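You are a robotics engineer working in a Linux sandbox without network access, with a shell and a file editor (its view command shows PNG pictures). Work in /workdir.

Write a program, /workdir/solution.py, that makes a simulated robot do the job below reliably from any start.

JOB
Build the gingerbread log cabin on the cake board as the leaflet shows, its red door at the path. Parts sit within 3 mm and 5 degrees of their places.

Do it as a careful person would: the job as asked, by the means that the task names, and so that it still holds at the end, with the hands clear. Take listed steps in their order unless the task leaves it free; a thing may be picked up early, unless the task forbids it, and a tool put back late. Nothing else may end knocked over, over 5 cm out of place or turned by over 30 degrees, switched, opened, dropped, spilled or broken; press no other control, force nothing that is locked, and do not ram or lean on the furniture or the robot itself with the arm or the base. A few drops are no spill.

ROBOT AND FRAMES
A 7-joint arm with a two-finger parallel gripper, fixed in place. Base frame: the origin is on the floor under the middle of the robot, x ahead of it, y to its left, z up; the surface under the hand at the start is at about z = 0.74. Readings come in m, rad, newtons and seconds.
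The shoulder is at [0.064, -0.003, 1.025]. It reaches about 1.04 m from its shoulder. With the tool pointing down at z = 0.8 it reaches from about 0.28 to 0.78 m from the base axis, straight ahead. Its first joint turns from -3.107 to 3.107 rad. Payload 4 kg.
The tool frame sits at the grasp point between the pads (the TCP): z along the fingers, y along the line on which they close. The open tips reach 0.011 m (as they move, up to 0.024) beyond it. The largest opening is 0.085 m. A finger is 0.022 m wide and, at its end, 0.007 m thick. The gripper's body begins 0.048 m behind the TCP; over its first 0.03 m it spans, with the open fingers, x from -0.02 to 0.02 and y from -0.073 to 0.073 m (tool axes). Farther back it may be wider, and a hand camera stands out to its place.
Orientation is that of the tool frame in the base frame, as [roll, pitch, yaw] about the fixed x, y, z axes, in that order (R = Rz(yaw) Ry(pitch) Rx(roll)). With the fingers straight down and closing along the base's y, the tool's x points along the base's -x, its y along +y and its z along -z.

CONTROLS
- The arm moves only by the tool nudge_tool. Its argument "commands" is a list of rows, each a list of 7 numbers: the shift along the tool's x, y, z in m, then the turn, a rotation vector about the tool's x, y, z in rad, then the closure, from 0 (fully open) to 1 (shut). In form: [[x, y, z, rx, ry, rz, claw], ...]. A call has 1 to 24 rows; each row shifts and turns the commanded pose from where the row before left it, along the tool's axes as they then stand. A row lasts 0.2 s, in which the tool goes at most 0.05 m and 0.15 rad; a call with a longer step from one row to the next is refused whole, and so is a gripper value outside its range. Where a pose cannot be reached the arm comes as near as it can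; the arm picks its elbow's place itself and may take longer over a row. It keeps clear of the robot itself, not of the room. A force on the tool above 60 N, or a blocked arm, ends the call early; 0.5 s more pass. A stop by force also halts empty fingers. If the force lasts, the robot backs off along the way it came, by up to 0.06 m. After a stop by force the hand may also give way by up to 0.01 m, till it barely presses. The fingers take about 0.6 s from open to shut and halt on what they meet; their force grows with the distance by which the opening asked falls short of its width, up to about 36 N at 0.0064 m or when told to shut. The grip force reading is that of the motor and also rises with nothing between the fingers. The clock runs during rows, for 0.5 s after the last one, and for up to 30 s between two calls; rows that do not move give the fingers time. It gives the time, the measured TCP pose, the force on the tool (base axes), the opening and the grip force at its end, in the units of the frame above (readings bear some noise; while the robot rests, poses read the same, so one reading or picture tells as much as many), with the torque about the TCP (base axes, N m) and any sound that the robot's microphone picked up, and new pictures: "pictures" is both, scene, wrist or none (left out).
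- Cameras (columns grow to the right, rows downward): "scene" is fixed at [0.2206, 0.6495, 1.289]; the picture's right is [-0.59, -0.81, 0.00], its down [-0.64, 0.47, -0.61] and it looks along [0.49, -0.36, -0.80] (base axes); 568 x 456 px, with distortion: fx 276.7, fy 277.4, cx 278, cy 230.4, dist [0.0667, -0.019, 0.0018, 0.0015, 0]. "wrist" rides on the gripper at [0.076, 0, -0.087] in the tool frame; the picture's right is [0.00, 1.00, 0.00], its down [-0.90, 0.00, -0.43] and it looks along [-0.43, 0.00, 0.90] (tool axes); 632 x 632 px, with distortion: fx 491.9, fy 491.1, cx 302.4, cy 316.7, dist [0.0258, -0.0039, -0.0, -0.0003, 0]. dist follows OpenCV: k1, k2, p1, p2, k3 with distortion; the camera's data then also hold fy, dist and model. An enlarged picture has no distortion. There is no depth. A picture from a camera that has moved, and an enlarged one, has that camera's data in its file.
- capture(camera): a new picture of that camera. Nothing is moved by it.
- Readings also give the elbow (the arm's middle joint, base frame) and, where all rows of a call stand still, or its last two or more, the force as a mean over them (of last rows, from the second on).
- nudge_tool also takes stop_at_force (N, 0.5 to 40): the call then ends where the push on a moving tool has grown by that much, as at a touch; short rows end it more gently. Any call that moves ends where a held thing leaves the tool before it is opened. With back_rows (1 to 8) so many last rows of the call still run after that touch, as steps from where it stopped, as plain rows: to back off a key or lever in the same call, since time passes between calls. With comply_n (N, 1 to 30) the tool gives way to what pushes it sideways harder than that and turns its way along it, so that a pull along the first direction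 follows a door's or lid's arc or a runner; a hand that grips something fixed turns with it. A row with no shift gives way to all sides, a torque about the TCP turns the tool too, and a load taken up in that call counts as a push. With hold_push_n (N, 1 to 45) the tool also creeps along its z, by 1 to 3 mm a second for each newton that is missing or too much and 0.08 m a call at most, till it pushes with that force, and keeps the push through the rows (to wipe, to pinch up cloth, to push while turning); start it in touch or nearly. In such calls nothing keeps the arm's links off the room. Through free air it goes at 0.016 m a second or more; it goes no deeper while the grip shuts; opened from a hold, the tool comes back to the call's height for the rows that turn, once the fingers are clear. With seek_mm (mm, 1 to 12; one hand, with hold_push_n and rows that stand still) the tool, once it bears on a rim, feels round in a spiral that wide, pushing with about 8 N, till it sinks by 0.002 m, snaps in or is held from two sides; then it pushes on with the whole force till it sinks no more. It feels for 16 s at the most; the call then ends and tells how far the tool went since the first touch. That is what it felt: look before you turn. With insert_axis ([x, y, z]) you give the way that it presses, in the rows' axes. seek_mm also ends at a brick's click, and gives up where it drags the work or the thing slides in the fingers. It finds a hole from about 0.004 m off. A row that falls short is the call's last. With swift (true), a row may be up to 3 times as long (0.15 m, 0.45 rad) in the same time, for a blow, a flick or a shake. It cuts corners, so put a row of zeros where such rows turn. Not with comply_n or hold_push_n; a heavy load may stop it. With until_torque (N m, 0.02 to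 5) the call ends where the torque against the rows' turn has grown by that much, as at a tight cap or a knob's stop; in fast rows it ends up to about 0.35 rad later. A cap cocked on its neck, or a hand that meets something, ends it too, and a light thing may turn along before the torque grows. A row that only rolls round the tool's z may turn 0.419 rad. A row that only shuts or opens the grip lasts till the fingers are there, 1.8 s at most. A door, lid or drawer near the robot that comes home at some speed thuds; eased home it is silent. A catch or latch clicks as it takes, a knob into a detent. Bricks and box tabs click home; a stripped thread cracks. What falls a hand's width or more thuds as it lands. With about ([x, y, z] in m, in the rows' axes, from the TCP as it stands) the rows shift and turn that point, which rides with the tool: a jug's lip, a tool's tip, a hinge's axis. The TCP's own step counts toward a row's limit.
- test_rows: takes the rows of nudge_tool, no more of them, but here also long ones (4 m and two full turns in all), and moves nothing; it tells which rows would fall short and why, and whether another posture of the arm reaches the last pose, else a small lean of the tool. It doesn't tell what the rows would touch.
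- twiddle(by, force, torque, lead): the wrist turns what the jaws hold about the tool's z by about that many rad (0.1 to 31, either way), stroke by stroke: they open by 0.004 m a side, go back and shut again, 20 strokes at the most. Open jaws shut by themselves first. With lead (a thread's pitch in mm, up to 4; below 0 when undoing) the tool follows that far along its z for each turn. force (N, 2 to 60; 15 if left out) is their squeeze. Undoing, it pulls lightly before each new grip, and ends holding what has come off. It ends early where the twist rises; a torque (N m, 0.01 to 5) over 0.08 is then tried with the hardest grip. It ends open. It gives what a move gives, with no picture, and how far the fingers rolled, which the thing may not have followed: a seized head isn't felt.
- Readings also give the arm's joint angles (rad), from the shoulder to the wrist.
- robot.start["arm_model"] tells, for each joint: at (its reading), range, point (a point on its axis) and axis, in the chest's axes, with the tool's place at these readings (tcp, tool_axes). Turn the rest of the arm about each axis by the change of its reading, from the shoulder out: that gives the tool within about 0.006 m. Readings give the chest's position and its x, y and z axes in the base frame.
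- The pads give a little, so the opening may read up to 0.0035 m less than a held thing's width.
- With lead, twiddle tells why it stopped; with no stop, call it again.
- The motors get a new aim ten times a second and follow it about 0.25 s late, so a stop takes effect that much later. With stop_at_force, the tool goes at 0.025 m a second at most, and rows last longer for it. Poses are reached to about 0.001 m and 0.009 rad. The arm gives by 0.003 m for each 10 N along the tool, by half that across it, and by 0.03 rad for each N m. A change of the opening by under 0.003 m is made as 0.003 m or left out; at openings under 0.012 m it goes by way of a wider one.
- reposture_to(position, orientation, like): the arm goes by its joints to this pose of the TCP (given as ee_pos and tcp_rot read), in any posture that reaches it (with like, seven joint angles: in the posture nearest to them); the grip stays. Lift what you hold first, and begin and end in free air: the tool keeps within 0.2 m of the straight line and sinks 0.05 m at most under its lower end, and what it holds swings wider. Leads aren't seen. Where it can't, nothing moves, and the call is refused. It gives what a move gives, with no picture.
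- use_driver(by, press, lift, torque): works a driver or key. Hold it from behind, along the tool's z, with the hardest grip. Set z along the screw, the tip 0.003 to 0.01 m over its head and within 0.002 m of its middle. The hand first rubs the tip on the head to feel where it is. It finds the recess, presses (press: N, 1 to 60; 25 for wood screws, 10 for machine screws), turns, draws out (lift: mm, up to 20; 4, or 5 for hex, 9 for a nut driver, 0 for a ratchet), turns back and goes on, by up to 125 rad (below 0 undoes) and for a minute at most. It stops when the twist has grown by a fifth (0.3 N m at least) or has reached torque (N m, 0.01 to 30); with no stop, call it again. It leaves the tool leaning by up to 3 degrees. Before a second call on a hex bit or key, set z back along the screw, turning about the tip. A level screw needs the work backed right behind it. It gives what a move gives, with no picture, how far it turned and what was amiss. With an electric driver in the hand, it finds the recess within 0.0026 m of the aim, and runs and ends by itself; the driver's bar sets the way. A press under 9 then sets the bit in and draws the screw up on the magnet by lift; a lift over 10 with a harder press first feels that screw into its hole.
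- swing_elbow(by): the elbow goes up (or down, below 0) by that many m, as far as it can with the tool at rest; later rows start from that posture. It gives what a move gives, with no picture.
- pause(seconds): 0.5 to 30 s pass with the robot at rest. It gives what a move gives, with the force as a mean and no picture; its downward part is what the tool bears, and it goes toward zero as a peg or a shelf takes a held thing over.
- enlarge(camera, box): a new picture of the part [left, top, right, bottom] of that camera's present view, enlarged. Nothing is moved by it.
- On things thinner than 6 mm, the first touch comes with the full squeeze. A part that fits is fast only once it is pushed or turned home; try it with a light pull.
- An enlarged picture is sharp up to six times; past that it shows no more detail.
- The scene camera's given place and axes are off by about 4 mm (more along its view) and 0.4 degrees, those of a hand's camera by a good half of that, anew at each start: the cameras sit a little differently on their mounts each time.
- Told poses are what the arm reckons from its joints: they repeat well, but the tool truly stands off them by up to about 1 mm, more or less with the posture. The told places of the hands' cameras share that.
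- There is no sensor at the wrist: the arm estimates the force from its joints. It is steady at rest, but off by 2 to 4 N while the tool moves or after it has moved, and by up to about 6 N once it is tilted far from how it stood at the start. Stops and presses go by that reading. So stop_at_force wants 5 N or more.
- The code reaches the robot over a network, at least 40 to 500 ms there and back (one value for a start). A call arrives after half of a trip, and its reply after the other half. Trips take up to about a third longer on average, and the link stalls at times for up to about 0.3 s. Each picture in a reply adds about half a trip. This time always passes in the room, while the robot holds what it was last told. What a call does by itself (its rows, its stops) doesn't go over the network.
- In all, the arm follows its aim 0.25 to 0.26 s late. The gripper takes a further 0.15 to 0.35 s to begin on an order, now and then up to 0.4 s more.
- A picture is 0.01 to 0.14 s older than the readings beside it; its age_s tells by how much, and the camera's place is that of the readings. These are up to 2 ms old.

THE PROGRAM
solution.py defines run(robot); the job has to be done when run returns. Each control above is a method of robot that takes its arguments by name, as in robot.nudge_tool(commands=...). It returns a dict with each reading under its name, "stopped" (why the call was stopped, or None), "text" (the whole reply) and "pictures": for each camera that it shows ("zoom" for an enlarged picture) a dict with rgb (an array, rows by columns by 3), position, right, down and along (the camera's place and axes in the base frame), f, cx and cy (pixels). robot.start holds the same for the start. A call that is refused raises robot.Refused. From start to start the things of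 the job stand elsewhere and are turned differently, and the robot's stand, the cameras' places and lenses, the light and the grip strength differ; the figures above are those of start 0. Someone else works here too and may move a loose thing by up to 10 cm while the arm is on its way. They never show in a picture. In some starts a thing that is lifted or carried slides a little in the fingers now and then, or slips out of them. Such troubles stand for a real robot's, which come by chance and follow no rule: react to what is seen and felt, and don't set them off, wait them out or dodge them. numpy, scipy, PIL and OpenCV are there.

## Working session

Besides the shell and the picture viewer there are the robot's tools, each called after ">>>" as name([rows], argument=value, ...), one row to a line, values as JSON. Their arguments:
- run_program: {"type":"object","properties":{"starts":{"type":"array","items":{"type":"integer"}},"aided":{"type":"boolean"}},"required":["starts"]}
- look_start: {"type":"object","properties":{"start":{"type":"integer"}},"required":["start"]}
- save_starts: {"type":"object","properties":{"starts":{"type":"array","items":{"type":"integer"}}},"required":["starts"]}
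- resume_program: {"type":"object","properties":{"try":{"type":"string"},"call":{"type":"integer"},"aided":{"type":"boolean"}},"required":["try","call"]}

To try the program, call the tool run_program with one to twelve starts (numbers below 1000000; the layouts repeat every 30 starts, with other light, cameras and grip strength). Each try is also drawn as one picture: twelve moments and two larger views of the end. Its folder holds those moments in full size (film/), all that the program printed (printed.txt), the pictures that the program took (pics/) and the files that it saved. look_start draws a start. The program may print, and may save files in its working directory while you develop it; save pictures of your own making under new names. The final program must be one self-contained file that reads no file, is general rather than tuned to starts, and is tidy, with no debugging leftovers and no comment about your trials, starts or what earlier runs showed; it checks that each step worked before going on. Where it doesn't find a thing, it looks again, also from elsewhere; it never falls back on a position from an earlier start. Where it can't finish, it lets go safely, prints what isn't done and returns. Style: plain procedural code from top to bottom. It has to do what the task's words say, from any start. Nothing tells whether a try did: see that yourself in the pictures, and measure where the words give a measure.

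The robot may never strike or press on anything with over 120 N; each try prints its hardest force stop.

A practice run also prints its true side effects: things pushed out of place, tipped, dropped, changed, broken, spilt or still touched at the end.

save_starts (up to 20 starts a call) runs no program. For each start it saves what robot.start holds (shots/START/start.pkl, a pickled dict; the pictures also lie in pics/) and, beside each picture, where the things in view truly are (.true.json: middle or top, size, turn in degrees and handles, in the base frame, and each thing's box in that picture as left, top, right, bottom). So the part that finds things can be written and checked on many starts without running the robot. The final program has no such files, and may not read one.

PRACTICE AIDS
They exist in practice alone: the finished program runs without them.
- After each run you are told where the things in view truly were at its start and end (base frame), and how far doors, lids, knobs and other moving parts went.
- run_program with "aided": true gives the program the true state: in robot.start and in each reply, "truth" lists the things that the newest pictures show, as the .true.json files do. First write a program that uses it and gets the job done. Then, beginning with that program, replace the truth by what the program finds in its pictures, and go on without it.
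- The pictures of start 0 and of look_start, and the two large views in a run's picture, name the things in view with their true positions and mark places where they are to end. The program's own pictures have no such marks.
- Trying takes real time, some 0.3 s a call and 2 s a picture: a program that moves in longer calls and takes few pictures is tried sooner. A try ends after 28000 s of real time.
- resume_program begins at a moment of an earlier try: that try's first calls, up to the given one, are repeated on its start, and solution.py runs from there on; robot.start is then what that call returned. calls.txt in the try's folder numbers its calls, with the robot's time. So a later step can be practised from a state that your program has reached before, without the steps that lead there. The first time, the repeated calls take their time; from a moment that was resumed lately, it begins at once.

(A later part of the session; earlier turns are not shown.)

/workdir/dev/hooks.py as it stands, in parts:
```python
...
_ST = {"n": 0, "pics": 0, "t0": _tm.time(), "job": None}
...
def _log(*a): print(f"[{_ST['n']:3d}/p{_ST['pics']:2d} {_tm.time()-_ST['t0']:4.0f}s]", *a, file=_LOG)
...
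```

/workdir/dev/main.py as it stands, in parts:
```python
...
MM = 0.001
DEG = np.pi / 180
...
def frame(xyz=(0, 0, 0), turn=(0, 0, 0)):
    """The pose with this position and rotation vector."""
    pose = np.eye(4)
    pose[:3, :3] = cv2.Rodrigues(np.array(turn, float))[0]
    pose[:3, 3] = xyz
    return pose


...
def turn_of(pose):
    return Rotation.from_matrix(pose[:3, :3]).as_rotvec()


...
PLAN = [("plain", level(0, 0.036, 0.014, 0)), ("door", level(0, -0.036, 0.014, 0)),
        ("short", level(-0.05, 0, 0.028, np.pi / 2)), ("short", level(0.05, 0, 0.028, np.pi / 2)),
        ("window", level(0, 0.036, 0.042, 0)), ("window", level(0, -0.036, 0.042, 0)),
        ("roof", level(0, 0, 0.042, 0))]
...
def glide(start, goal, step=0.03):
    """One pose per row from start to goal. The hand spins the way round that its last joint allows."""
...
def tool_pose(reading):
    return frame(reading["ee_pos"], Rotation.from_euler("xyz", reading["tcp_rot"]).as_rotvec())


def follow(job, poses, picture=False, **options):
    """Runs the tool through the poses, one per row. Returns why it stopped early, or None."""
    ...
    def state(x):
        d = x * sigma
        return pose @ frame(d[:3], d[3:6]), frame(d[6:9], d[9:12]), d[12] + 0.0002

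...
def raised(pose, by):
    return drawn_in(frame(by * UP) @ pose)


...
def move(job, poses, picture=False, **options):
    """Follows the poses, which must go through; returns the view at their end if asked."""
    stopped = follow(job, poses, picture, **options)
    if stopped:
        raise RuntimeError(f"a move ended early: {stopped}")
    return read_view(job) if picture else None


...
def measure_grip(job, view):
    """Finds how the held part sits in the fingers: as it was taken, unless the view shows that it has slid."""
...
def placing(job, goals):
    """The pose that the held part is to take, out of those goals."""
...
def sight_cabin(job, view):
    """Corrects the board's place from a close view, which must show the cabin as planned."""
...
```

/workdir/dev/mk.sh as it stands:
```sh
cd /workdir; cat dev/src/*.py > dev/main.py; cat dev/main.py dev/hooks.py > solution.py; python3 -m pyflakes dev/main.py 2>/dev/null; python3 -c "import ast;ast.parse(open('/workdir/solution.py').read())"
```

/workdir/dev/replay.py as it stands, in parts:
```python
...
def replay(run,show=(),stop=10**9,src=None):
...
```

```bash
cd /workdir && cat dev/src/f_route.py dev/src/g_look.py
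```

```text
# ---------------------------------------------------------------- finding a clear way

def cloud(solids):
    """Points spread over the edges and diagonals of the solids' faces."""
    points = []
    for solid in solids:
        edges = {tuple(sorted(pair)) for face in ConvexHull(solid).simplices for pair in itertools.combinations(face, 2)}
        points += [np.linspace(solid[a], solid[b], 2 + int(norm(solid[a] - solid[b]) / 0.011)) for a, b in edges]
    return 0.002 * np.unique(np.round(np.vstack(points) / 0.002), axis=0)


WRIST_CLOUD = cloud(WRIST)


def hand_cloud(opening):
    return np.vstack([cloud(fingers(opening)), WRIST_CLOUD])


def obstacles(job, but=()):
    """The bounding planes and the box round each thing on the table, except for some loose parts."""
    solids = [moved(job.leaflet, LEAFLET)] if job.leaflet is not None else []
    if job.board is not None:
        solids += placed(job.board, [BOARD, TREE] + [box((x - 6.5, x + 6.5), (-58, 58), (0, 14)) for x in (-50, 50)])
        solids += [solid for kind, slot in PLAN[:job.built] for solid in placed(job.board @ slot, BULK[kind])]
    solids += [solid for part in job.parts if not any(part is other for other in but)
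               for solid in placed(part["pose"], BULK[part["kind"]])]
    return [(np.unique(ConvexHull(solid).equations.round(6), axis=0), solid.min(0), solid.max(0)) for solid in solids]


def clearance(points, poses, things):
    """The least distance of the points, carried through the poses, from the things; at most 0.03."""
    points = np.vstack([moved(pose, points) for pose in poses])
    least = 0.03
    for planes, low, high in things:
        near = points[points[:, 2] < high[2] + least]
        near = near[np.all((near > low - least) & (near < high + least), axis=1)]
        least = np.min(np.max(near @ planes[:, :3].T + planes[:, 3], axis=1), initial=least)
    return least


def overhang(job, points, poses):
    """How far the points get behind the table or well beyond its ends, where walls may stand."""
    table, half_length, half_depth = table_frame(job)
    points = np.vstack([moved(inv(table) @ pose, points[::7]) for pose in poses])
    return max(0, np.abs(points[:, 0]).max() - half_length - 0.06, points[:, 1].max() - half_depth)


def raised(pose, by):
    return drawn_in(frame(by * UP) @ pose)


def route(job, goal):
    """Poses that lead to the goal clear of everything, as low and direct as may be; None if there are none."""
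    points, things = hand_cloud(job.opening), obstacles(job)
    if job.held is not None:
        points = np.vstack([points, cloud(placed(job.held["grip"], BULK[job.held["kind"]]))])
    ends = [job.aim, goal]
    margin = min(0.014, clearance(points, ends, things) - 0.002)
    beyond = overhang(job, points, ends) + 0.015
    most_strain = max(1, *map(strain, ends)) + 0.05
    table, _, half_depth = table_frame(job)
    # A carried part stays over the table and low, in case it slips; an empty hand passes above any part.
    room = [moved(inv(table), pose[:3, 3])[1] + half_depth - 0.05 if job.held is not None else 1 for pose in ends]
    heights = [0.0, 0.11, 0.14, 0.17, 0.21, 0.27, 0.35, 0.42] if job.held is not None else [0.13, 0.18, 0.25, 0.35, 0.42]
    forward = [0.0, 0.04, 0.09, 0.15]
    for height, *shifts in sorted(itertools.product(heights, forward, forward), key=lambda c: 3 * c[0] + c[1] + c[2]):
        lifted = [raised(pose, max(0, job.height + height - pose[2, 3])) for pose in ends]
        inner = [drawn_in(frame(-np.clip(most, 0, shift) * table[:3, 1]) @ pose)
                 for pose, shift, most in zip(lifted, shifts, room)]
        stops = [job.aim, lifted[0], inner[0], inner[1], lifted[1], goal]
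        legs = [glide(a, b, 0.025) for a, b in zip(stops, stops[1:]) if not np.allclose(a, b, atol=1e-4)] or [[goal]]
        poses = [pose for leg in legs for pose in [drawn_in(p) for p in leg[:-1]] + leg[-1:]]
        if (max(map(strain, poses)) <= most_strain and overhang(job, points, poses) <= beyond
                and clearance(points, poses, things) >= margin):
            return poses
    return None


def move(job, poses, picture=False, **options):
    """Follows the poses, which must go through; returns the view at their end if asked."""
    stopped = follow(job, poses, picture, **options)
    if stopped:
        raise RuntimeError(f"a move ended early: {stopped}")
    return read_view(job) if picture else None


def travel(job, goal, picture=False):
    poses = route(job, goal)
    if poses is None:
        raise RuntimeError("there is no clear way for the hand")
    return move(job, poses, picture)


def look(job, options):
    """The view from the first of these poses that the hand can safely get to, or None."""
    points, things = hand_cloud(job.opening), obstacles(job)
    for pose in options:
        if strain(pose) < 0.95 and clearance(points, [pose], things) > 0.015 and overhang(job, points, [pose]) < 0.01:
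            poses = route(job, pose)
            if poses is not None:
                return move(job, poses, True)
    return None


# ---------------------------------------------------------------- looking over the table

def overhead(target, height):
    """A pose that looks down on the target from the robot's side, as steeply as the arm can reach."""
    bearing = np.arctan2(target[1], target[0] - SHOULDER[0])
    poses = [viewpoint(target, target + height * UP - back * heading(bearing), bearing)
             for back in np.arange(0.08, 0.5, 0.01)]
    return next((pose for pose in poses if strain(pose) < 0.7), poses[-1])


def sweep_table(job, height):
    """Views from above along the whole table, going only where the table has already been seen."""
    if job.table is None:
        move(job, [raised(job.aim, rise) for rise in np.linspace(0, max(0, job.height + 0.42 - job.aim[2, 3]), 10)])
        for bearing in (30, 55, 5):
            spot = 0.68 * heading(bearing * DEG) + job.height * UP
            reposture(job, overhead(spot, height))
            views = [move(job, [job.aim], True)]
            job.table = find_table(job, views)
            if job.table is not None:
                break
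        else:
            raise RuntimeError("the table is not in sight")
    else:
        spot = table_frame(job)[0][:3, 3]
        views = [travel(job, overhead(spot, height), True)]
    visited = [spot]
    while len(views) < 7:
        table, half_length, _ = table_frame(job)
        spots = moved(table, [(x, -0.03, 0) for x in np.linspace(-1, 1, 9) * max(half_length - 0.17, 0)])
        gaps = [min(norm(spot - other) for other in visited) for spot in spots]
        if max(gaps) < 0.13:
            break
        visited.append(spots[np.argmax(gaps)])
        views.append(move(job, glide(job.aim, overhead(visited[-1], height), 0.04), True))
        if not job.calibrated:
            job.table = find_table(job, views)
    return views


def study_cabin(job):
    """Looks at the board from three sides and aslant, to fix its place and the camera's true seat on the hand."""
    middle = moved(job.board, (0, 0, 0.007 * job.built + 0.01))
    bearing = np.arctan2(middle[1], middle[0] - SHOULDER[0])
    views = []
    for spin, side, slant in ((-95, -95, 22), (0, 0, 20), (0, 180, 22), (95, 95, 22)):
        eye = middle + 0.25 * (np.cos(slant * DEG) * UP + np.sin(slant * DEG) * heading(bearing + side * DEG))
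        views.append(look(job, [viewpoint(middle, eye - back * heading(bearing), bearing + spin * DEG)
                                for back in np.arange(0, 0.13, 0.02)]))
    views = [view for view in views if view is not None]
    if len(views) < 2:
        raise RuntimeError("the hand cannot get to look at the board")
    others = scenery(job, job.board)
    job.board, correction, _ = fit(views, cabin_shape(job), job.board, [0.01, 0.01, 0.002, 0, 0, 0.05], others,
                                0.012, 0.0005 if job.calibrated else 0.003)
    job.mount = job.mount @ correction
    for view in views:
        view["camera"] = view["told"] @ job.mount
    good, bad = agreement(views, placed(job.board, cabin_shape(job)), others)
    if good < 2 * bad + 100:
        raise RuntimeError("what stands on the board is not as planned")
    job.height, job.calibrated = job.board[2, 3] - BOARD_THICKNESS, True
    return views


def icing_patch(job, view, log):
    """Pixels in the middle of the log's face that is toward the camera, or None if the view does not show it."""
    eye = moved(inv(log["pose"]), view["camera"][:3, 3])
    if abs(eye[1]) < max(0.3 * norm(eye), 1.1 * norm(eye) ** 2):
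        return None
    patch = box(np.linspace(-6, 6, 9), [7 * np.sign(eye[1])], np.linspace(-5, 4, 7))
    pixels = project(view, moved(log["pose"], patch))[None]
    return None if sample(view["hidden"] | silhouette(view, scenery(job, log), 1), pixels, 1).any() else pixels


def read_icing(job, view):
    """Tells the long logs in a view apart by their faces: a red door, a yellow window or nothing."""
    for log in job.parts:
        pixels = icing_patch(job, view, log) if log["kind"] == "long" else None
        if pixels is not None:
            red, green = sample(view["red"], pixels), sample(view["green"], pixels)
            if np.mean((red > 0.75) & (green < -0.12)) > 0.5:
                log["kind"] = "door"
            elif np.mean((red > -0.03) & (red < 0.32) & (green > 0.1)) > 0.3:
                log["kind"] = "window"
            elif np.mean((red > 0.3) & (red < 0.75) & (np.abs(green) < 0.15)) > 0.9:
                log["kind"] = "plain"


def identify_logs(job, views):
    """Looks at the side of each long log whose face has not been seen yet."""
    for view in views:
        read_icing(job, view)
    for log in sorted(job.parts, key=lambda part: -part["pose"][1, 3]):
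        middle = log["pose"][:3, 3]
        bearing = np.arctan2(middle[1], middle[0] - SHOULDER[0])
        for slant, distance in ((33, 0.27), (25, 0.24), (45, 0.32)):
            if log["kind"] != "long":
                break
            eyes = [moved(log["pose"], distance * np.array([0, side * np.sin(slant * DEG), 0]))
                    + distance * np.cos(slant * DEG) * UP for side in (-1, 1)]
            poses = [viewpoint(middle, eye, bearing + spin * DEG) for eye in eyes for spin in (0, -45, 45, -90, 90)]
            view = look(job, sorted(poses, key=lambda pose: strain(pose) + pose[2, 2]))
            if view is not None:
                refit_parts(job, view)
                read_icing(job, view)


def refit_parts(job, view):
    """Corrects the places of the loose parts that a view shows well."""
    for part in job.parts:
        others = scenery(job, part)
        if len(outline(view, placed(part["pose"], BROWN[part["kind"]]), silhouette(view, others))[0]) > 100:
            fitted, good, bad = fit_part([view], part, others, 0.004, 0.1)
            if good > 3 * bad:
                part.update(fitted)


def changes(job, view):
    """The area in m2 of the table where the view shows gingerbread that is not known, or lacks what is."""
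    known = scenery(job)
    brown = (view["red"] > BROWN_LEVEL + 0.05).astype(np.uint8)
    table = cv2.erode(silhouette(view, [job.table]), np.ones((15, 15), np.uint8)) & (1 - view["hidden"])
    scale = view["focal"][0] / (view["camera"][2, 3] - job.height)
    size = int(0.004 * scale) + 1
    strange = brown & table & (1 - silhouette(view, known, size))
    parts = silhouette(view, [solid for part in job.parts for solid in solids_of(part)])
    lacking = (cv2.erode(parts, np.ones((2 * size + 1,) * 2, np.uint8)) & table & (view["red"] < -0.03)
               & (view["green"] > GREEN_LEVEL))
    return cv2.morphologyEx(strange | lacking, cv2.MORPH_OPEN, np.ones((size, size), np.uint8)).sum() / scale ** 2


def survey(job, height):
    """Finds the table, the leaflet, the board and the loose parts afresh."""
    job.opening = FULL_OPENING
    views = sweep_table(job, height)
    covered = footprint(job.table) & ~layers(views, job.height)[1].any(0)
    leaflet = find_leaflet(job, covered)
    if leaflet is None:
        raise RuntimeError("the leaflet is not in sight")
    job.leaflet = leaflet
    board = find_board(job, views, covered)
    if board is None:
        raise RuntimeError("the cake board is not in sight")
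    job.board, job.parts = board, []
    job.board = fit(views, cabin_shape(job), job.board, ON_TABLE, scenery(job, job.board), 0.012)[0]
    close_views = study_cabin(job)
    for view in views:
        view["camera"] = view["told"] @ job.mount
    find_parts(job, views)
    identify_logs(job, close_views)
```

```bash
cd /workdir && cat dev/src/h_handle.py dev/src/i_run.py dev/hooks.py dev/off.py dev/replay.py
```

```text
# ---------------------------------------------------------------- planning a grip

HALF_TURN = frame(turn=(0, 0, np.pi))
SQUEEZE = 0.004
HOVER = 0.09


def grip_width(kind):
    return 0.023 if kind == "roof" else 0.013


def grips(kind):
    """Ways to take a part, as (cost, tool pose in the part's frame on closing, the same once it is held, opening).

    A log is held by its faces and the roof by its chimney. Leaning about the line between the pads costs little.
    A log that is otherwise out of reach is taken with the pads askew, and turns into them as they close.
    """
    tip = fingertip(grip_width(kind))
    lowest, best_pitch = (0.063, 25) if kind == "roof" else (-0.008, 0)
    skews = [(0, 0)] if kind == "roof" else itertools.product((0, -8, 8, -16, 16, -24, 24, -30, 30), (0, -15, 15, -30, 30))
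    sides = (0, 90, 180, 270) if kind == "roof" else (0, 180)
    for (roll, slew), side, pitch, play in itertools.product(skews, sides, range(-25, 61, 5), (16, 11, 7)):
        lean = frame(turn=(0, 0, side * DEG)) @ frame(turn=(0, -pitch * DEG, 0)) @ DOWNWARD @ frame((0, 0, -tip))
        height = lowest + 0.011 * abs(np.sin(pitch * DEG))
        askew = frame((0, 0, height + 0.012 * abs(np.sin(roll * DEG))), (roll * DEG, 0, slew * DEG))
        cost = abs(pitch - best_pitch) / (40 if pitch > 0 else 15) + 0.5 * (side % 180 > 0) + (16 - play) ** 2 / 150
        cost += (2 + abs(roll) / 8 + abs(slew) / 12) * bool(roll or slew)
        opening = grip_width(kind) + MM * round(play + 20 * (abs(np.sin(roll * DEG)) + abs(np.sin(slew * DEG))))
        yield cost, askew @ lean, frame((0, 0, height)) @ lean, opening


def approach(pose, distance):
    """Poses along the fingers' line, from so far back to the pose itself."""
    return [drawn_in(pose @ frame((0, 0, -back))) for back in np.linspace(distance, 0, 7)[:-1]] + [pose]


def trouble_at(job, poses, points, things):
    """A cost for taking the hand through these poses; infinite if it cannot go there."""
    effort = max(map(strain, poses))
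    if effort > 1:
        return np.inf
    gap = clearance(points, poses, things)
    if gap < 0.003 or moved(poses[-1], points)[:, 2].min() < job.height + 0.002:
        return np.inf
    return effort ** 2 + 100 * max(0, 0.012 - gap) + 60 * overhang(job, points, poses)


def best_placing(job, kind, grip, goals, things, points):
    """The cost and pose of the best of the goals for a part held so, turned either way and tipped if need be."""
    best = (np.inf, None)
    for goal, turn, tip in itertools.product(goals, (np.eye(4), HALF_TURN), (0, -1.5, 1.5, -3, 3)):
        pose = goal @ turn @ frame(turn=(tip * DEG, 0, 0))
        tool = pose @ inv(grip)
        if abs(tip) < best[0] and strain(tool) <= 1 and (kind != "roof" or abs(tip) < 2):
            cost = abs(tip) + trouble_at(job, [raised(tool, 0.04), raised(tool, 0.02), tool], points, things)
            best = min(best, (cost, pose), key=lambda option: option[0])
    return best


def best_grip(job, part, goals, ignoring=()):
    """The best way to take a part so that it can be put at one of the goals; its cost is infinite if there is none."""
    kind, things = part["kind"], obstacles(job, [part, *ignoring])
    hands, placings = {}, {}
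    holding, bulk = hand_cloud(grip_width(kind) + 0.012), cloud(BULK[kind])
    best = {"cost": np.inf, "part": part, "goals": goals}
    for cost, closing, held, opening in sorted(grips(kind), key=lambda grip: grip[0]):
        tool = part["pose"] @ closing
        if cost >= best["cost"] or strain(tool) > 1:
            continue
        if opening not in hands:
            hands[opening] = hand_cloud(opening)
        cost += trouble_at(job, approach(tool, HOVER), hands[opening], things)
        if cost >= best["cost"]:
            continue
        if not np.allclose(closing, held) and clearance(bulk, [tool @ inv(held)], things) < 0.004:
            continue
        if held.tobytes() not in placings:
            placings[held.tobytes()] = best_placing(job, kind, inv(held), goals, things, holding)[0]
        cost += placings[held.tobytes()]
        if cost < best["cost"]:
            best.update(cost=cost, closing=closing, held=held, opening=opening)
    return best


def free_places(job, part, away_from=None):
    """Some places on the table, near and within easy reach, where the part can stand clear of everything."""
    table, half_length, half_depth = table_frame(job)
    points, things = cloud(BULK[part["kind"]]), obstacles(job, [part])
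    rest = 0 if part["kind"] == "roof" else 0.014
    options = []
    for x, y, yaw in itertools.product(np.arange(-half_length, half_length, 0.025),
                                       np.arange(-half_depth, half_depth, 0.025), np.arange(0, 180, 30) * DEG):
        local = level(x, y, 0, yaw)
        if np.all(np.abs(moved(local, np.vstack(BULK[part["kind"]])))[:, :2] < (half_length - 0.03, half_depth - 0.02)):
            pose = level(*moved(table, local[:3, 3])[:2], job.height + rest, yaw_of(table) + yaw)
            radius = norm(pose[:2, 3] - SHOULDER[:2])
            if 0.42 < radius < 0.71 and (away_from is None or norm(pose[:2, 3] - away_from[:2, 3]) > 0.25):
                options.append((norm(pose[:2, 3] - part["pose"][:2, 3]), pose))
    options.sort(key=lambda option: option[0])
    clear = (pose for _, pose in options if clearance(points, [pose], things) > 0.018)
    return list(itertools.islice(clear, 24))


# ---------------------------------------------------------------- picking and placing

def set_opening(job, opening):
    job.opening = opening
    move(job, [job.aim] * 3)


def check_grip(job):
    """Raises unless the fingers still stand at the held part's width."""
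    if abs(job.reading["grip_width"] - job.held["width"]) > 0.002:
        raise RuntimeError(f"the {job.held['kind']} part has left the fingers")


def pick(job, way):
    """Takes a part from the table and lifts it, after making sure that it is still where it was seen."""
    part, job.opening = way["part"], 0.06
    view = travel(job, approach(part["pose"] @ way["closing"], HOVER)[0], True)
    refit_parts(job, view)
    good, bad = agreement([view], placed(part["pose"], BROWN[part["kind"]]), scenery(job, part), 0.0015)
    if good < 1.5 * bad + 40 or changes(job, view) > 2e-4:
        raise RuntimeError(f"things round the {part['kind']} part are not where they were")
    poses = approach(part["pose"] @ way["closing"], HOVER)
    if clearance(hand_cloud(way["opening"]), poses, obstacles(job, [part])) < 0.001:
        raise RuntimeError(f"there is no room for the fingers at the {part['kind']} part")
    job.opening = way["opening"]
    move(job, glide(job.aim, poses[0]) + [poses[0]] * 3 + poses[1:4])
    view = move(job, poses[4:], True, stop_at_force=10)
    fitted, good, bad = fit_part([view], part, scenery(job, part), 0.004, 0.1)
    if good < 1.5 * bad + 40:
        raise RuntimeError(f"the {part['kind']} part is not between the fingers")
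    width = grip_width(part["kind"])
    set_opening(job, width - SQUEEZE)
    if not -0.003 < job.reading["grip_width"] - width < 0.004:
        raise RuntimeError(f"the fingers have not closed on the {part['kind']} part")
    off = inv(job.tool) @ fitted["pose"] @ way["closing"]
    grip = frame(off[:3, 3] * (1, 0, 1), turn_of(off) * (0, 1, 0)) @ inv(way["held"])
    job.held = {"kind": part["kind"], "grip": grip, "width": job.reading["grip_width"], "from": fitted["pose"]}
    job.parts = [other for other in job.parts if other is not part]
    move(job, [raised(job.aim, rise) for rise in (0.002, 0.006, 0.012, 0.02, 0.03, 0.042)])
    check_grip(job)


def measure_grip(job, view):
    """Finds how the held part sits in the fingers: as it was taken, unless the view shows that it has slid."""
    held = job.held
    pads = view["tool"] @ frame((0, 0, 0.012))
    shape = placed(inv(pads) @ view["tool"] @ held["grip"], BROWN[held["kind"]])
    others = scenery(job, held) + placed(view["tool"] @ held["grip"], [CHIMNEY_CAP] * (held["kind"] == "roof"))
    pose = fit([view], shape, pads, [0.0005, 0.002, 0, 0, 0, 0.005], others, 0.002)[0]
    good, bad = agreement([view], placed(pose, shape), others, 0.0004)
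    for shift, pivot in itertools.product((0, -0.012, 0.012), (0, -12, 12, -25, 25)):
        if good > 12 * bad + 40:
            break
        slid = fit([view], shape, pads @ frame((shift, 0, 0), (0, pivot * DEG, 0)),
                   [0.005, 0.002, 0.003, 0, 0.08, 0.005], others, 0.008)[0]
        more, fewer = agreement([view], placed(slid, shape), others, 0.0004)
        if more - fewer > good - bad + 10:
            pose, good, bad = slid, more, fewer
    if good < 2 * bad + 40:
        raise RuntimeError(f"the {held['kind']} part cannot be made out in the fingers")
    held["grip"] = inv(view["tool"]) @ pose @ inv(pads) @ view["tool"] @ held["grip"]


def placing(job, goals):
    """The pose that the held part is to take, out of those goals."""
    held = job.held
    pose = best_placing(job, held["kind"], held["grip"], goals, obstacles(job), hand_cloud(held["width"] + 0.012))[1]
    if pose is None:
        raise RuntimeError(f"the {held['kind']} part cannot be put down as it is held")
    return pose


def lower(job, tool, start, end):
    """Lowers the hand gently between two heights above a pose; returns how far above it the hand then stands."""
    heights = np.linspace(start, end, int((start - end) / 0.002) + 2)[1:]
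    follow(job, [raised(tool, height) for height in heights] + [raised(tool, end)], stop_at_force=7)
    check_grip(job)
    return job.tool[2, 3] - tool[2, 3]


def release(job):
    """Opens the fingers a little and draws them clear."""
    set_opening(job, job.held["width"] + 0.012)
    job.held = None
    move(job, [raised(job.aim, rise) for rise in (0.004, 0.012, 0.022, 0.034)])


def set_down(job, places):
    """Stands the held part on the table at one of these places."""
    tool = placing(job, places) @ inv(job.held["grip"])
    measure_grip(job, travel(job, raised(tool, 0.042), True))
    pose = placing(job, places)
    tool = pose @ inv(job.held["grip"])
    travel(job, raised(tool, 0.042))
    move(job, glide(job.aim, raised(tool, 0.008), 0.012))
    lower(job, tool, 0.008, -0.001)
    part = {"kind": job.held["kind"], "pose": level(*pose[:3, 3], yaw_of(pose))}
    release(job)
    job.parts.append(part)


def sight_cabin(job, view):
    """Corrects the board's place from a close view, which must show the cabin as planned."""
    others = scenery(job, job.board)
    board = fit([view], cabin_shape(job), job.board, [0.004, 0.004, 0.0007, 0.002, 0.002, 0.02], others, 0.005)[0]
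    good, bad = agreement([view], placed(board, cabin_shape(job)), others)
    if good < 2 * bad + 50:
        raise RuntimeError("the cabin does not stand as expected")
    job.board = level(*board[:3, 3], yaw_of(board))
    return board


def seat(job):
    """Lowers the held part into its notches, aiming from a view that shows both it and the cabin."""
    kind, slot = PLAN[job.built]
    for nudge in (0, 0, 0.0015, -0.0015):
        tool = placing(job, [job.board @ slot]) @ inv(job.held["grip"])
        toward_camera = heading(yaw_of(tool))
        aside = (job.board - job.board @ slot)[:3, 3] * (1, 1, 0) - (0.07 if kind == "roof" else 0.012) * toward_camera
        view = travel(job, raised(frame(aside) @ tool, 0.04), True)
        check_grip(job)
        measure_grip(job, view)
        board = sight_cabin(job, view)
        tool = frame(nudge * toward_camera) @ placing(job, [board @ slot]) @ inv(job.held["grip"])
        move(job, glide(job.aim, raised(tool, 0.032), 0.015) + [raised(tool, 0.024), raised(tool, 0.018)] + [raised(tool, 0.018)] * 2)
        check_grip(job)
        if lower(job, tool, 0.018, 0) < 0.003:
            return
        move(job, [raised(job.aim, rise) for rise in (0.005, 0.012, 0.02, 0.03)])
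    raise RuntimeError(f"the {kind} part does not go into its notches")


def next_move(job):
    """The easiest way on: the next part straight to its place, or to a handier spot, or another part out of its way."""
    kind, slot = PLAN[job.built]
    candidates = [part for part in job.parts if part["kind"] == kind]
    if not candidates:
        raise RuntimeError(f"no {kind} part is in sight")
    detour = 3
    options = [{**best_grip(job, part, [job.board @ slot]), "final": True} for part in candidates]
    for part in candidates:
        if min(way["cost"] for way in options) > detour:
            way = best_grip(job, part, free_places(job, part))
            options.append({**way, "cost": way["cost"] + detour, "final": False})
    for part, other in itertools.product(candidates, job.parts):
        if (other is not part and norm(other["pose"][:2, 3] - part["pose"][:2, 3]) < 0.22
                and min(way["cost"] for way in options) > 2 * detour):
            then = best_grip(job, part, [job.board @ slot] + free_places(job, part)[:4], [other])["cost"]
            way = best_grip(job, other, free_places(job, other, part["pose"]))
            options.append({**way, "cost": way["cost"] + then + detour, "final": False})
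    way = min(options, key=lambda option: option["cost"])
    if np.isinf(way["cost"]):
        raise RuntimeError(f"the {kind} part is out of reach")
    return way


def build_on(job):
    way = next_move(job)
    pick(job, way)
    if way["final"]:
        seat(job)
        release(job)
        job.built += 1
        job.opening = 0.06
        sight_cabin(job, move(job, approach(job.aim, 0.07)[::-1], True))
    else:
        set_down(job, way["goals"])


def run(robot):
    job = types.SimpleNamespace(robot=robot, reading=robot.start, tool=tool_pose(robot.start), aim=tool_pose(robot.start),
                                opening=FULL_OPENING, mount=np.eye(4), calibrated=False, height=0.74, table=None,
                                leaflet=None, board=None, parts=[], held=None, built=0)
    survey(job, 0.56)
    while job.built < len(PLAN):
        build_on(job)
    print("The cabin is built.")


# ======== development hooks
import pickle as _pk, time as _tm, functools as _ft, traceback as _tb
_LOG = open(globals().get("_LOGNAME", "log.txt"), "w", buffering=1)
_ST = {"n": 0, "pics": 0, "t0": _tm.time(), "job": None}
np.set_printoptions(precision=1, suppress=True, linewidth=200)
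def _log(*a): print(f"[{_ST['n']:3d}/p{_ST['pics']:2d} {_tm.time()-_ST['t0']:4.0f}s]", *a, file=_LOG)
def _d(T): return f"{T[:3,3]*1000}mm {turn_of(T)/DEG}deg"
class _Rec:
    def __init__(s, robot):
        s.r, s.start, s.Refused = robot, robot.start, robot.Refused
        s.f = open("rec.pkl", "wb") if not globals().get("_REPLAY") else None
        s.save("start", {}, robot.start)
    def save(s, name, kw, res):
        if s.f:
            r = dict(res); r["pictures"] = {k: {a: b for a, b in p.items() if a != "rgb"} for k, p in res.get("pictures", {}).items()}
            _pk.dump((name, kw, r), s.f); s.f.flush()
    def __getattr__(s, name):
        def call(**kw):
            res = getattr(s.r, name)(**kw); _ST["n"] += 1; s.save(name, kw, res)
            if "wrist" in res.get("pictures", {}): _ST["pics"] += 1
            if res.get("stopped"): _log("STOPPED", res["stopped"].split(";")[0].replace("the force on the tool changed by as much as was asked", "force"), res.get("contact_force"), res.get("grip_width"))
            if "sound" in res.get("text", "") or "hear" in res.get("text", ""): _log("SOUND", [l for l in res["text"].splitlines() if "sound" in l or "hear" in l])
            j = res.get("joint angles")
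            if j and (abs(j[2]) > 0.9 or abs(j[4]) > 2.1): _log("joints", j)
            return res
        return call
def _wrap(name, before=None, after=None):
    f = globals().get(name)
    if f is None: return
    @_ft.wraps(f)
    def g(*a, **k):
        m = before(*a, **k) if before else None
        try: r = f(*a, **k)
        except RuntimeError as e:
            if not getattr(e, "_seen", 0): e._seen = 1; _log("RAISED in", name, ":", e)
            raise
        if after: after(m, r, *a, **k)
        return r
    globals()[name] = g
_AG = []
_wrap("fit", after=lambda m, r, *a, **k: _ST.update(thin=r[2]))
_wrap("agreement", after=lambda m, r, *a, **k: _AG.append(f"{r[0]}/{r[1]}(t{_ST.get('thin',0)*1000:.2f})"))
def _ag(n=1):
    s = " ".join(_AG[-n:]); _AG.clear(); return s
def _setjob(job, *a, **k): _ST["job"] = job
_wrap("survey", _setjob, lambda m, r, job, *a: _log("survey built", job.built, "; ".join(f"{p['kind']} {p['pose'][:2,3]*1000} {yaw_of(p['pose'])/DEG:.0f}" + ("" if p['pose'][2,2] > .99 else f" z{p['pose'][2,3]*1000:.0f} up{p['pose'][2,:3]}") for p in job.parts)))
_wrap("study_cabin", after=lambda m, r, job: _log("study", len(r), "views board", _d(job.board), "mount", _d(job.mount), _ag()))
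def _way(m, w, job):
    h = w["held"]
    _log("== next", job.built, w["part"]["kind"], "final" if w["final"] else "MOVE", f"cost {w['cost']:.1f} pitch {np.degrees(np.arccos(np.clip(-h[2,2],-1,1)))*np.sign(h[2,0]+1e-9):.0f} skew {turn_of(w['closing']@inv(h))/DEG} open {w['opening']*1000:.0f}")
_wrap("next_move", after=_way)
_wrap("changes", after=lambda m, r, *a: _log(f"  changes {r*1e6:.0f} mm2", _ag()))
_wrap("pick", lambda job, w: w["part"]["pose"].copy(), lambda m, r, job, w: _log("  picked: moved", (job.held["from"]-m)[:3,3]*1000, "off plan", _d(job.held["grip"] @ inv(inv(w["held"]))), "width", job.held["width"], job.reading["grip_width"], "force", job.reading["finger_force"], job.reading["contact_force"], _ag()))
_wrap("measure_grip", lambda job, v: job.held["grip"].copy(), lambda m, r, job, v: _log("  in hand", _d(inv(m) @ job.held["grip"]), _ag(3)))
_wrap("sight_cabin", lambda job, v: job.board.copy(), lambda m, r, job, v: _log("  cabin", _d(inv(m) @ r), _ag()))
_wrap("lower", after=lambda m, r, job, tool, *a: _log(f"  lowered to {r*1000:.1f}", "off", (job.tool - tool)[:2,3]*1000, "force", job.reading["contact_force"], job.reading["joint angles"]))
for _n in ("move", "travel", "seat", "set_down", "sweep_table", "build_on"): _wrap(_n)
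_run = run
def run(robot):
    try: _run(_Rec(robot))
    except Exception:
        _log(_tb.format_exc()); raise
    _log("end")
import sys,glob,json,re,time; sys.path.insert(0,'/workdir/dev')
import numpy as np, cv2, types
from util import load
src=''.join(open(f).read() for f in sorted(glob.glob('/workdir/dev/src/*.py')))
open('/workdir/dev/main.py','w').write(src.rstrip()+'\n')
import main as M
from main import *
np.set_printoptions(precision=4,suppress=True,linewidth=170)
def truth(s):
    th={}
    for c in ('scene','wrist'):
        for t in json.load(open(f'/workdir/shots/{s%30}/pics/000_{c}.true.json'))['things']: th[(t['name'],tuple(t['centre']))]=t
    return list(th.values())
def newjob():
    return types.SimpleNamespace(mount=np.eye(4),calibrated=False,height=0.74,built=0,held=None,parts=[])
def view_of(job,path,width=0.0853):
    p=load(path); T=np.eye(4); T[:3,:3]=Rotation.from_matrix(np.column_stack([p['right'],p['down'],p['along']])).as_matrix(); T[:3,3]=p['position']
    job.tool=T@inv(CAMERA); job.reading={'pictures':{'wrist':p},'grip_width':width}
    return read_view(job)
def draw(v,solids,others=(),im=None):
    if im is None:
        im=v['rgb'][...,::-1].astype(np.uint8).copy()
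        cv2.drawContours(im,cv2.findContours(v['hidden'],cv2.RETR_LIST,cv2.CHAIN_APPROX_SIMPLE)[0],-1,(255,0,255),1)
    pts,e,n,off,ok,sc=match(v,solids,silhouette(v,others),0.0008)
    for q,o,k in zip(project(v,pts),off,ok):
        cv2.circle(im,tuple(np.round(q*8).astype(int)),7,(0,255,0) if k and abs(o)<0.8+0.0008*sc else (0,0,255),-1,shift=3)
    return im
def wire(im,v,solid,col=(255,255,0)):
    cv2.polylines(im,[cv2.convexHull(project(v,solid).round().astype(np.int32))],True,col,1)
def sheet(ims,cols,size,out):
    ims=[cv2.resize(i,(size,size),interpolation=cv2.INTER_AREA) for i in ims]
    while len(ims)%cols: ims.append(np.zeros_like(ims[0]))
    cv2.imwrite(out,np.vstack([np.hstack(ims[i:i+cols]) for i in range(0,len(ims),cols)]))
"""python3 dev/replay.py RUN [pictures to show]: replays the run with the present code, drawing each agreement check"""
import sys,os; sys.path.insert(0,'/workdir/dev')
from off import *
import pickle
def records(run):
    out=[]; f=open(f'{run}/rec.pkl','rb')
    while True:
        try: out.append(pickle.load(f))
        except EOFError: break
    files=sorted(glob.glob(f'{run}/pics/*_wrist.png')); k=0
    for name,kw,r in out:
        if 'wrist' in r['pictures']: r['pictures']['wrist']['file']=files[k]; r['pictures']['wrist']['k']=k; k+=1
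    return out
def with_rgb(r):
    r=dict(r); r['pictures']={k:dict(p) for k,p in r['pictures'].items()}
    if 'wrist' in r['pictures']: r['pictures']['wrist']['rgb']=cv2.imread(r['pictures']['wrist']['file'])[...,::-1].copy()
    return r
class End(BaseException): pass
class Fake:
    Refused=ValueError
    def __init__(s,run,stop=10**9): s.rec=records(run); s.start=with_rgb(s.rec[0][2]); s.i=0; s.stop=stop
    def __getattr__(s,name):
        def call(**kw):
            s.i+=1
            if s.i>=len(s.rec) or s.i>s.stop: raise End()
            if s.rec[s.i][0]!=name or kw.get('pictures')!=s.rec[s.i][1].get('pictures'): print('DIVERGED at',s.i); raise End()
            return with_rgb(s.rec[s.i][2])
        return call
def replay(run,show=(),stop=10**9,src=None):
    G={'_REPLAY':1,'_LOGNAME':'/workdir/dev/replay.log','__name__':'x'}
    exec(compile(open(src).read() if src else open('/workdir/dev/main.py').read()+open('/workdir/dev/hooks.py').read(),'solution','exec'),G)
    ims={}; views={}; rv=G['read_view']; ag=G['agreement']; G['CHECKS']=[]
    def read_view(job):
        v=rv(job); v['k']=job.reading['pictures']['wrist']['k']; views[v['k']]=v; return v
    def agreement(vs,solids,others,*a):
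        r=ag(vs,solids,others,*a); G['CHECKS'].append((sys._getframe(1).f_code.co_name,[v['k'] for v in vs],solids,list(others),r))
        for v in vs:
            if v['k'] in show and r[0]>0.3*r[1] : ims[v['k']]=draw(v,solids,others,ims.get(v['k']))
        return r
    G['read_view'],G['agreement']=read_view,agreement
    try: G['run'](Fake(run,stop))
    except End: pass
    except RuntimeError as e: print('raised',e)
    G['VIEWS']=views
    if show: sheet([ims.get(k,views[k]['rgb'][...,::-1].astype(np.uint8)) for k in show if k in views],min(len(show),3 if len(show)>4 else 2),632 if len(show)<=4 else 520,'/workdir/dev/a.png')
    return G
if __name__=='__main__':
    run=sys.argv[1]; show=[int(a) for a in sys.argv[2:] if a!='own']
    rec=records(run); stop=max([i for i,r in enumerate(rec) if r[2]['pictures'].get('wrist',{}).get('k') in show] or [10**9])
    replay(run,show,stop,f'{run}/solution.py' if 'own' in sys.argv else None)
```

```bash
cd /workdir && cat runs/008_start0/calls.txt | cut -c1-200 && cat runs/008_start0/log.txt | cut -c1-250; ls runs/008_start0 runs/008_start0/pics
```

```text
1 2.7 s nudge_tool
2 10.4 s reposture_to
3 11.8 s nudge_tool
4 14.6 s nudge_tool
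5 18.1 s nudge_tool
6 25.2 s nudge_tool
7 29.6 s nudge_tool
8 33.8 s nudge_tool
9 41.6 s nudge_tool
10 47.0 s nudge_tool
11 52.6 s nudge_tool
12 55.2 s nudge_tool
13 58.3 s nudge_tool
14 60.5 s nudge_tool
15 62.5 s nudge_tool
16 68.4 s nudge_tool
17 70.5 s nudge_tool
18 76.4 s nudge_tool
19 78.3 s nudge_tool
20 80.6 s nudge_tool
21 82.4 s nudge_tool
22 88.1 s nudge_tool
23 89.7 s nudge_tool
24 95.6 s nudge_tool
25 97.6 s nudge_tool
26 100.6 s nudge_tool
27 102.3 s nudge_tool
28 108.2 s nudge_tool
29 109.6 s nudge_tool
30 115.7 s nudge_tool
31 117.5 s nudge_tool
32 120.8 s nudge_tool
33 122.5 s nudge_tool
34 128.3 s nudge_tool
35 129.7 s nudge_tool
36 135.7 s nudge_tool
37 137.6 s nudge_tool
38 140.1 s nudge_tool
39 141.9 s nudge_tool
[  8/p 6   14s] study 3 views board [572.1 313.4 751.6]mm [  0.    0.  -54.5]deg mount [ 0.6  1.6 -2.4]mm [ 0.1 -0.  -0. ]deg 1376/3
[ 10/p 8   22s] survey built 0 roof [743.  169.6] 37; plain [640.   78.9] 119; window [456.6 502.1] 161; door [381.5 453.4] 139; window [323.5 428.7] 135; short [828.9  49.9] 64; short [347.8 587.6] 168
[ 10/p 8   23s] == next 0 plain final cost 0.9 pitch 10 skew [ 0. -0.  0.] open 29
[ 11/p 9   25s]   changes 0 mm2 452/1
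[ 15/p10   28s]   picked: moved [ 0.5 -0.9  0. ] off plan [-0.8  0.2 -0.4]mm [-0. -0. -0.]deg width 0.0128 0.0128 force 13.6 [-0.3, -1.1, -2.4] 408/50
[ 17/p11   33s]   in hand [-1.  -1.  -2.9]mm [-0.4  1.3  0.1]deg 165/0
[ 17/p11   33s]   cabin [-0.  -0.1 -0.2]mm [-0. -0. -0.]deg 316/0
[ 20/p11   38s] STOPPED stopped in row 7: the force on the tool changed by as much as was asked; the commanded pose now lies on the row's line, as far along as the tool got [1.3, -0.3, -0.9] 0.0128
[ 20/p11   38s]   lowered to 12.9 off [-0.2  1.2] force [1.3, -0.3, -0.9] [0.222, 1.122, -0.632, 0.972, 0.401, 1.192, 1.496]
[ 23/p12   44s]   in hand [-0.1 -0.2 -0.9]mm [-0.3  0.5 -0.1]deg 175/0
[ 23/p12   44s]   cabin [-0.2 -0.  -0.1]mm [-0. -0.  0.]deg 304/0
[ 26/p12   49s] STOPPED stopped in row 10: the force on the tool changed by as much as was asked; the commanded pose now lies on the row's line, as far along as the tool got [0.1, -3.4, 0.8] 0.0128
[ 26/p12   49s]   lowered to 5.1 off [ 0.5 -1.3] force [0.1, -3.4, 0.8] [0.211, 1.136, -0.634, 0.97, 0.396, 1.185, 1.504]
[ 29/p13   54s]   in hand [-0.  -0.1 -0.4]mm [-0.4  0.1  0.1]deg 179/0
[ 29/p13   54s]   cabin [-0.8 -0.1 -0.1]mm [ 0.  -0.   0.1]deg 301/0
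[ 32/p13   60s] STOPPED stopped in row 11: the force on the tool changed by as much as was asked; the commanded pose now lies on the row's line, as far along as the tool got [-0.7, -1.6, -0.3] 0.0128
[ 32/p13   60s]   lowered to 4.5 off [-0.7 -0.2] force [-0.7, -1.6, -0.3] [0.22, 1.141, -0.627, 0.955, 0.387, 1.204, 1.51]
[ 35/p14   65s]   in hand [ 0.  -0.1  0. ]mm [-0.2 -0.3 -0. ]deg 179/1
[ 35/p14   65s]   cabin [ 0.1  0.1 -0.1]mm [-0. -0. -0.]deg 300/0
[ 38/p14   71s] STOPPED stopped in row 8: the force on the tool changed by as much as was asked; the commanded pose now lies on the row's line, as far along as the tool got [-0.8, -1.4, 0.6] 0.0124
[ 38/p14   71s]   lowered to 11.8 off [ 0.2 -0.4] force [-0.8, -1.4, 0.6] [0.229, 1.133, -0.62, 0.944, 0.377, 1.22, 1.513]
[ 39/p14   72s] RAISED in seat : the plain part does not go into its notches
[ 39/p14   72s] Traceback (most recent call last):
  File "solution.py", line 1140, in run
    try: _run(_Rec(robot))
         ~~~~^^^^^^^^^^^^^
  File "solution.py", line 1078, in run
    build_on(job)
    ~~~~~~~~^^^^^
  File "solution.py", line 1114, in g
    try: r = f(*a, **k)
             ~^^^^^^^^^
  File "solution.py", line 1063, in build_on
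    seat(job)
    ~~~~^^^^^
  File "solution.py", line 1114, in g
    try: r = f(*a, **k)
             ~^^^^^^^^^
  File "solution.py", line 1032, in seat
    raise RuntimeError(f"the {kind} part does not go into its notches")
RuntimeError: the plain part does not go into its notches

runs/008_start0:
calls.txt
film
film.png
log.txt
pics
printed.txt
rec.pkl
solution.py

runs/008_start0/pics:
000_scene.json
000_scene.png
000_wrist.json
000_wrist.png
004_wrist.json
004_wrist.png
005_wrist.json
005_wrist.png
006_wrist.json
006_wrist.png
008_wrist.json
008_wrist.png
010_wrist.json
010_wrist.png
011_wrist.json
011_wrist.png
013_wrist.json
013_wrist.png
015_wrist.json
015_wrist.png
017_wrist.json
017_wrist.png
020_wrist.json
020_wrist.png
026_wrist.json
026_wrist.png
035_wrist.json
035_wrist.png
044_wrist.json
044_wrist.png
052_wrist.json
052_wrist.png
```

View /workdir/start0/pics/000_scene.png

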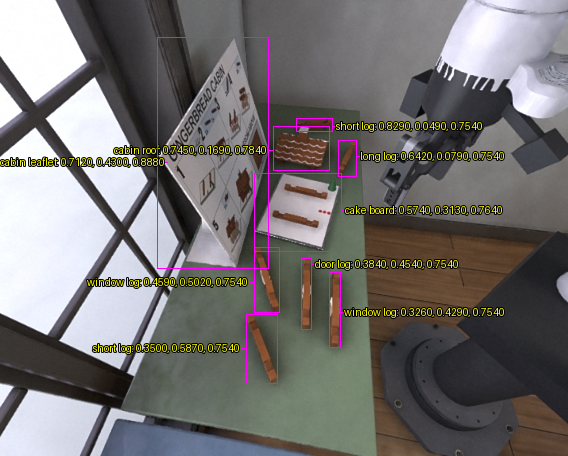

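```bash
cd /workdir && sh dev/mk.sh && python3 dev/replay.py runs/008_start0 10 11 && cat dev/replay.log | cut -c1-200 | tail -5
```

```text
[ 10/p 8    6s] == next 0 plain final cost 0.9 pitch 10 skew [ 0. -0.  0.] open 29
[ 11/p 9    6s]   changes 0 mm2 453/1(t0.01)
[ 15/p10    7s]   picked: moved [ 0.3 -0.7  0. ] off plan [-0.5  0.  -0.5]mm [ 0. -0.  0.]deg width 0.0128 0.0128 force 13.6 [-0.3, -1.1, -2.4] 405/53(t0.02)
[ 17/p11    7s]   in hand [-1.2 -1.  -0.2]mm [-0.   0.   0.1]deg 151/6(t0.25)
[ 17/p11    7s]   cabin [ 0.1 -0.1 -0.2]mm [-0.  0. -0.]deg 317/0(t0.06)
```

View /workdir/dev/a.png

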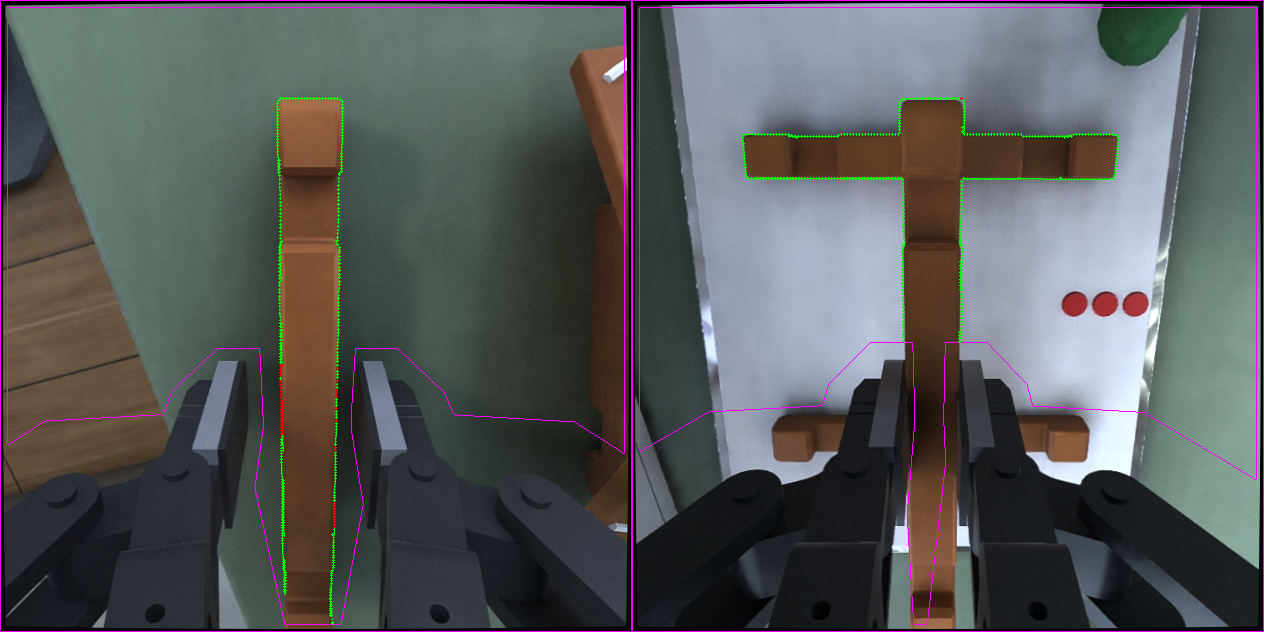

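```bash
cd /workdir && cat > dev/state.py <<'EOF'
"""python3 dev/state.py RUN CALL BODY.py : builds solution.py = main + hooks + job state at that call (replayed) + body (defines go(job))"""
import sys; sys.path.insert(0,'/workdir/dev')
from replay import *
import pickle,base64
run,call,body=sys.argv[1],int(sys.argv[2]),sys.argv[3]
G=replay(run,(),call,f'{run}/solution.py' if 'own' in sys.argv else None)
job=G['_ST']['job']; d={k:v for k,v in vars(job).items() if k not in('robot','reading')}
s=open('/workdir/dev/main.py').read()+open('/workdir/dev/hooks.py').read()
s+=f"\nimport base64\n_STATE=_pk.loads(base64.b64decode({base64.b64encode(pickle.dumps(d))!r}))\n"+open(body).read()
s+='''
def _run(robot):
    job=types.SimpleNamespace(**_STATE); job.robot=robot; job.reading=robot.start; job.tool=job.aim=tool_pose(robot.start); _ST["job"]=job
    go(job)
'''
open('/workdir/solution.py','w').write(s)
print('built',job.built,'held',job.held and job.held['kind'])
EOF
cat > dev/x1.py <<'EOF'
def go(job):
    kind, slot = PLAN[job.built]
    for dx, dy, F in [(0,0,12),(1.5,0,12),(-1.5,0,12),(0,1.5,12),(0,-1.5,12),(1.5,0,25),(-1.5,0,25),(0,1.5,25),(0,-1.5,25)]:
        tool = placing(job, [job.board @ slot]) @ inv(job.held["grip"])
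        view = move(job, glide(job.aim, raised(tool, 0.035), 0.015), True)
        measure_grip(job, view)
        board = sight_cabin(job, view)
        tool0 = placing(job, [board @ slot]) @ inv(job.held["grip"])
        tool = frame(board[:3,:3] @ (dx*MM, dy*MM, 0)) @ tool0
        rel = lambda: np.round(board[:3,:3].T @ ((job.tool @ job.held["grip"])[:3,3] - (board@slot)[:3,3])*1000,1)
        move(job, glide(job.aim, raised(tool, 0.02), 0.008) + [raised(tool, 0.02)] * 2)
        _log("TRY", dx, dy, F, "at 20:", rel())
        for h in (16, 12, 9, 6, 3, 0, -2):
            s = follow(job, [raised(tool, (h+1.5)*MM), raised(tool, h*MM), raised(tool, h*MM), raised(tool, h*MM)])
            f = board[:3,:3].T @ job.reading["contact_force"]
            _log("    h", h, rel(), "rot", turn_of(inv(tool0) @ job.tool)/DEG, "F", f, "M", np.array(job.reading["moment"])*100, job.reading["grip_width"])
            if abs(f[2]) > F or s: break
        move(job, [raised(job.aim, rise) for rise in (0.005, 0.012, 0.02)])
EOF
python3 dev/state.py runs/008_start0 17 dev/x1.py
```

```text
built 0 held plain
```

>>> resume_program(try="008_start0", call=17)

```text
start 0: the program crashed; ended at 93 s after 10 calls; force stops 0; side effects: gc plain is still touched; picture: runs/009_start0/film.png
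truly, at the start (base frame, m): cake board middle [0.574, 0.313, 0.764], turned -55.0 degrees; door log middle [0.384, 0.454, 0.754], turned -41.0 degrees; long log middle [0.642, 0.079, 0.754], turned 119.0 degrees; short log middle [0.35, 0.587, 0.754], turned -12.0 degrees; window log middle [0.326, 0.429, 0.754], turned -45.0 degrees; short log middle [0.829, 0.049, 0.754], turned 64.0 degrees; window log middle [0.459, 0.502, 0.754], turned 161.0 degrees; cabin roof middle [0.745, 0.169, 0.784], turned 37.0 degrees; cabin leaflet middle [0.712, 0.43, 0.888], turned -45.0 degrees
truly, at the end (base frame, m): cake board middle [0.57, 0.314, 0.764], turned -54.0 degrees; door log middle [0.384, 0.454, 0.754], turned -41.0 degrees; long log middle [0.599, 0.335, 0.782], turned 126.0 degrees; short log middle [0.35, 0.587, 0.754], turned -12.0 degrees; window log middle [0.326, 0.429, 0.754], turned -45.0 degrees; short log middle [0.829, 0.049, 0.754], turned 64.0 degrees; window log middle [0.459, 0.502, 0.754], turned 161.0 degrees; cabin roof middle [0.745, 0.169, 0.784], turned 37.0 degrees; cabin leaflet middle [0.712, 0.43, 0.888], turned -45.0 degrees
Traceback (most recent call last):
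  File "solution.py", line 1144, in run
    try: _run(_Rec(robot))
         ~~~~^^^^^^^^^^^^^
  File "solution.py", line 1172, in _run
    go(job)
    ~~^^^^^
  File "solution.py", line 1168, in go
    move(job, [raised(job.aim, rise) for rise in (0.005, 0.012, 0.02)])
    ~~~~^^^^^^^^^^^^^^^^^^^^^^^^^^^^^^^^^^^^^^^^^^^^^^^^^^^^^^^^^^^^^^^
  File "solution.py", line 1117, in g
    try: r = f(*a, **k)
             ~^^^^^^^^^
  File "solution.py", line 628, in move
    raise RuntimeError(f"a move ended early: {stopped}")
RuntimeError: a move ended early: the arm fell short
```

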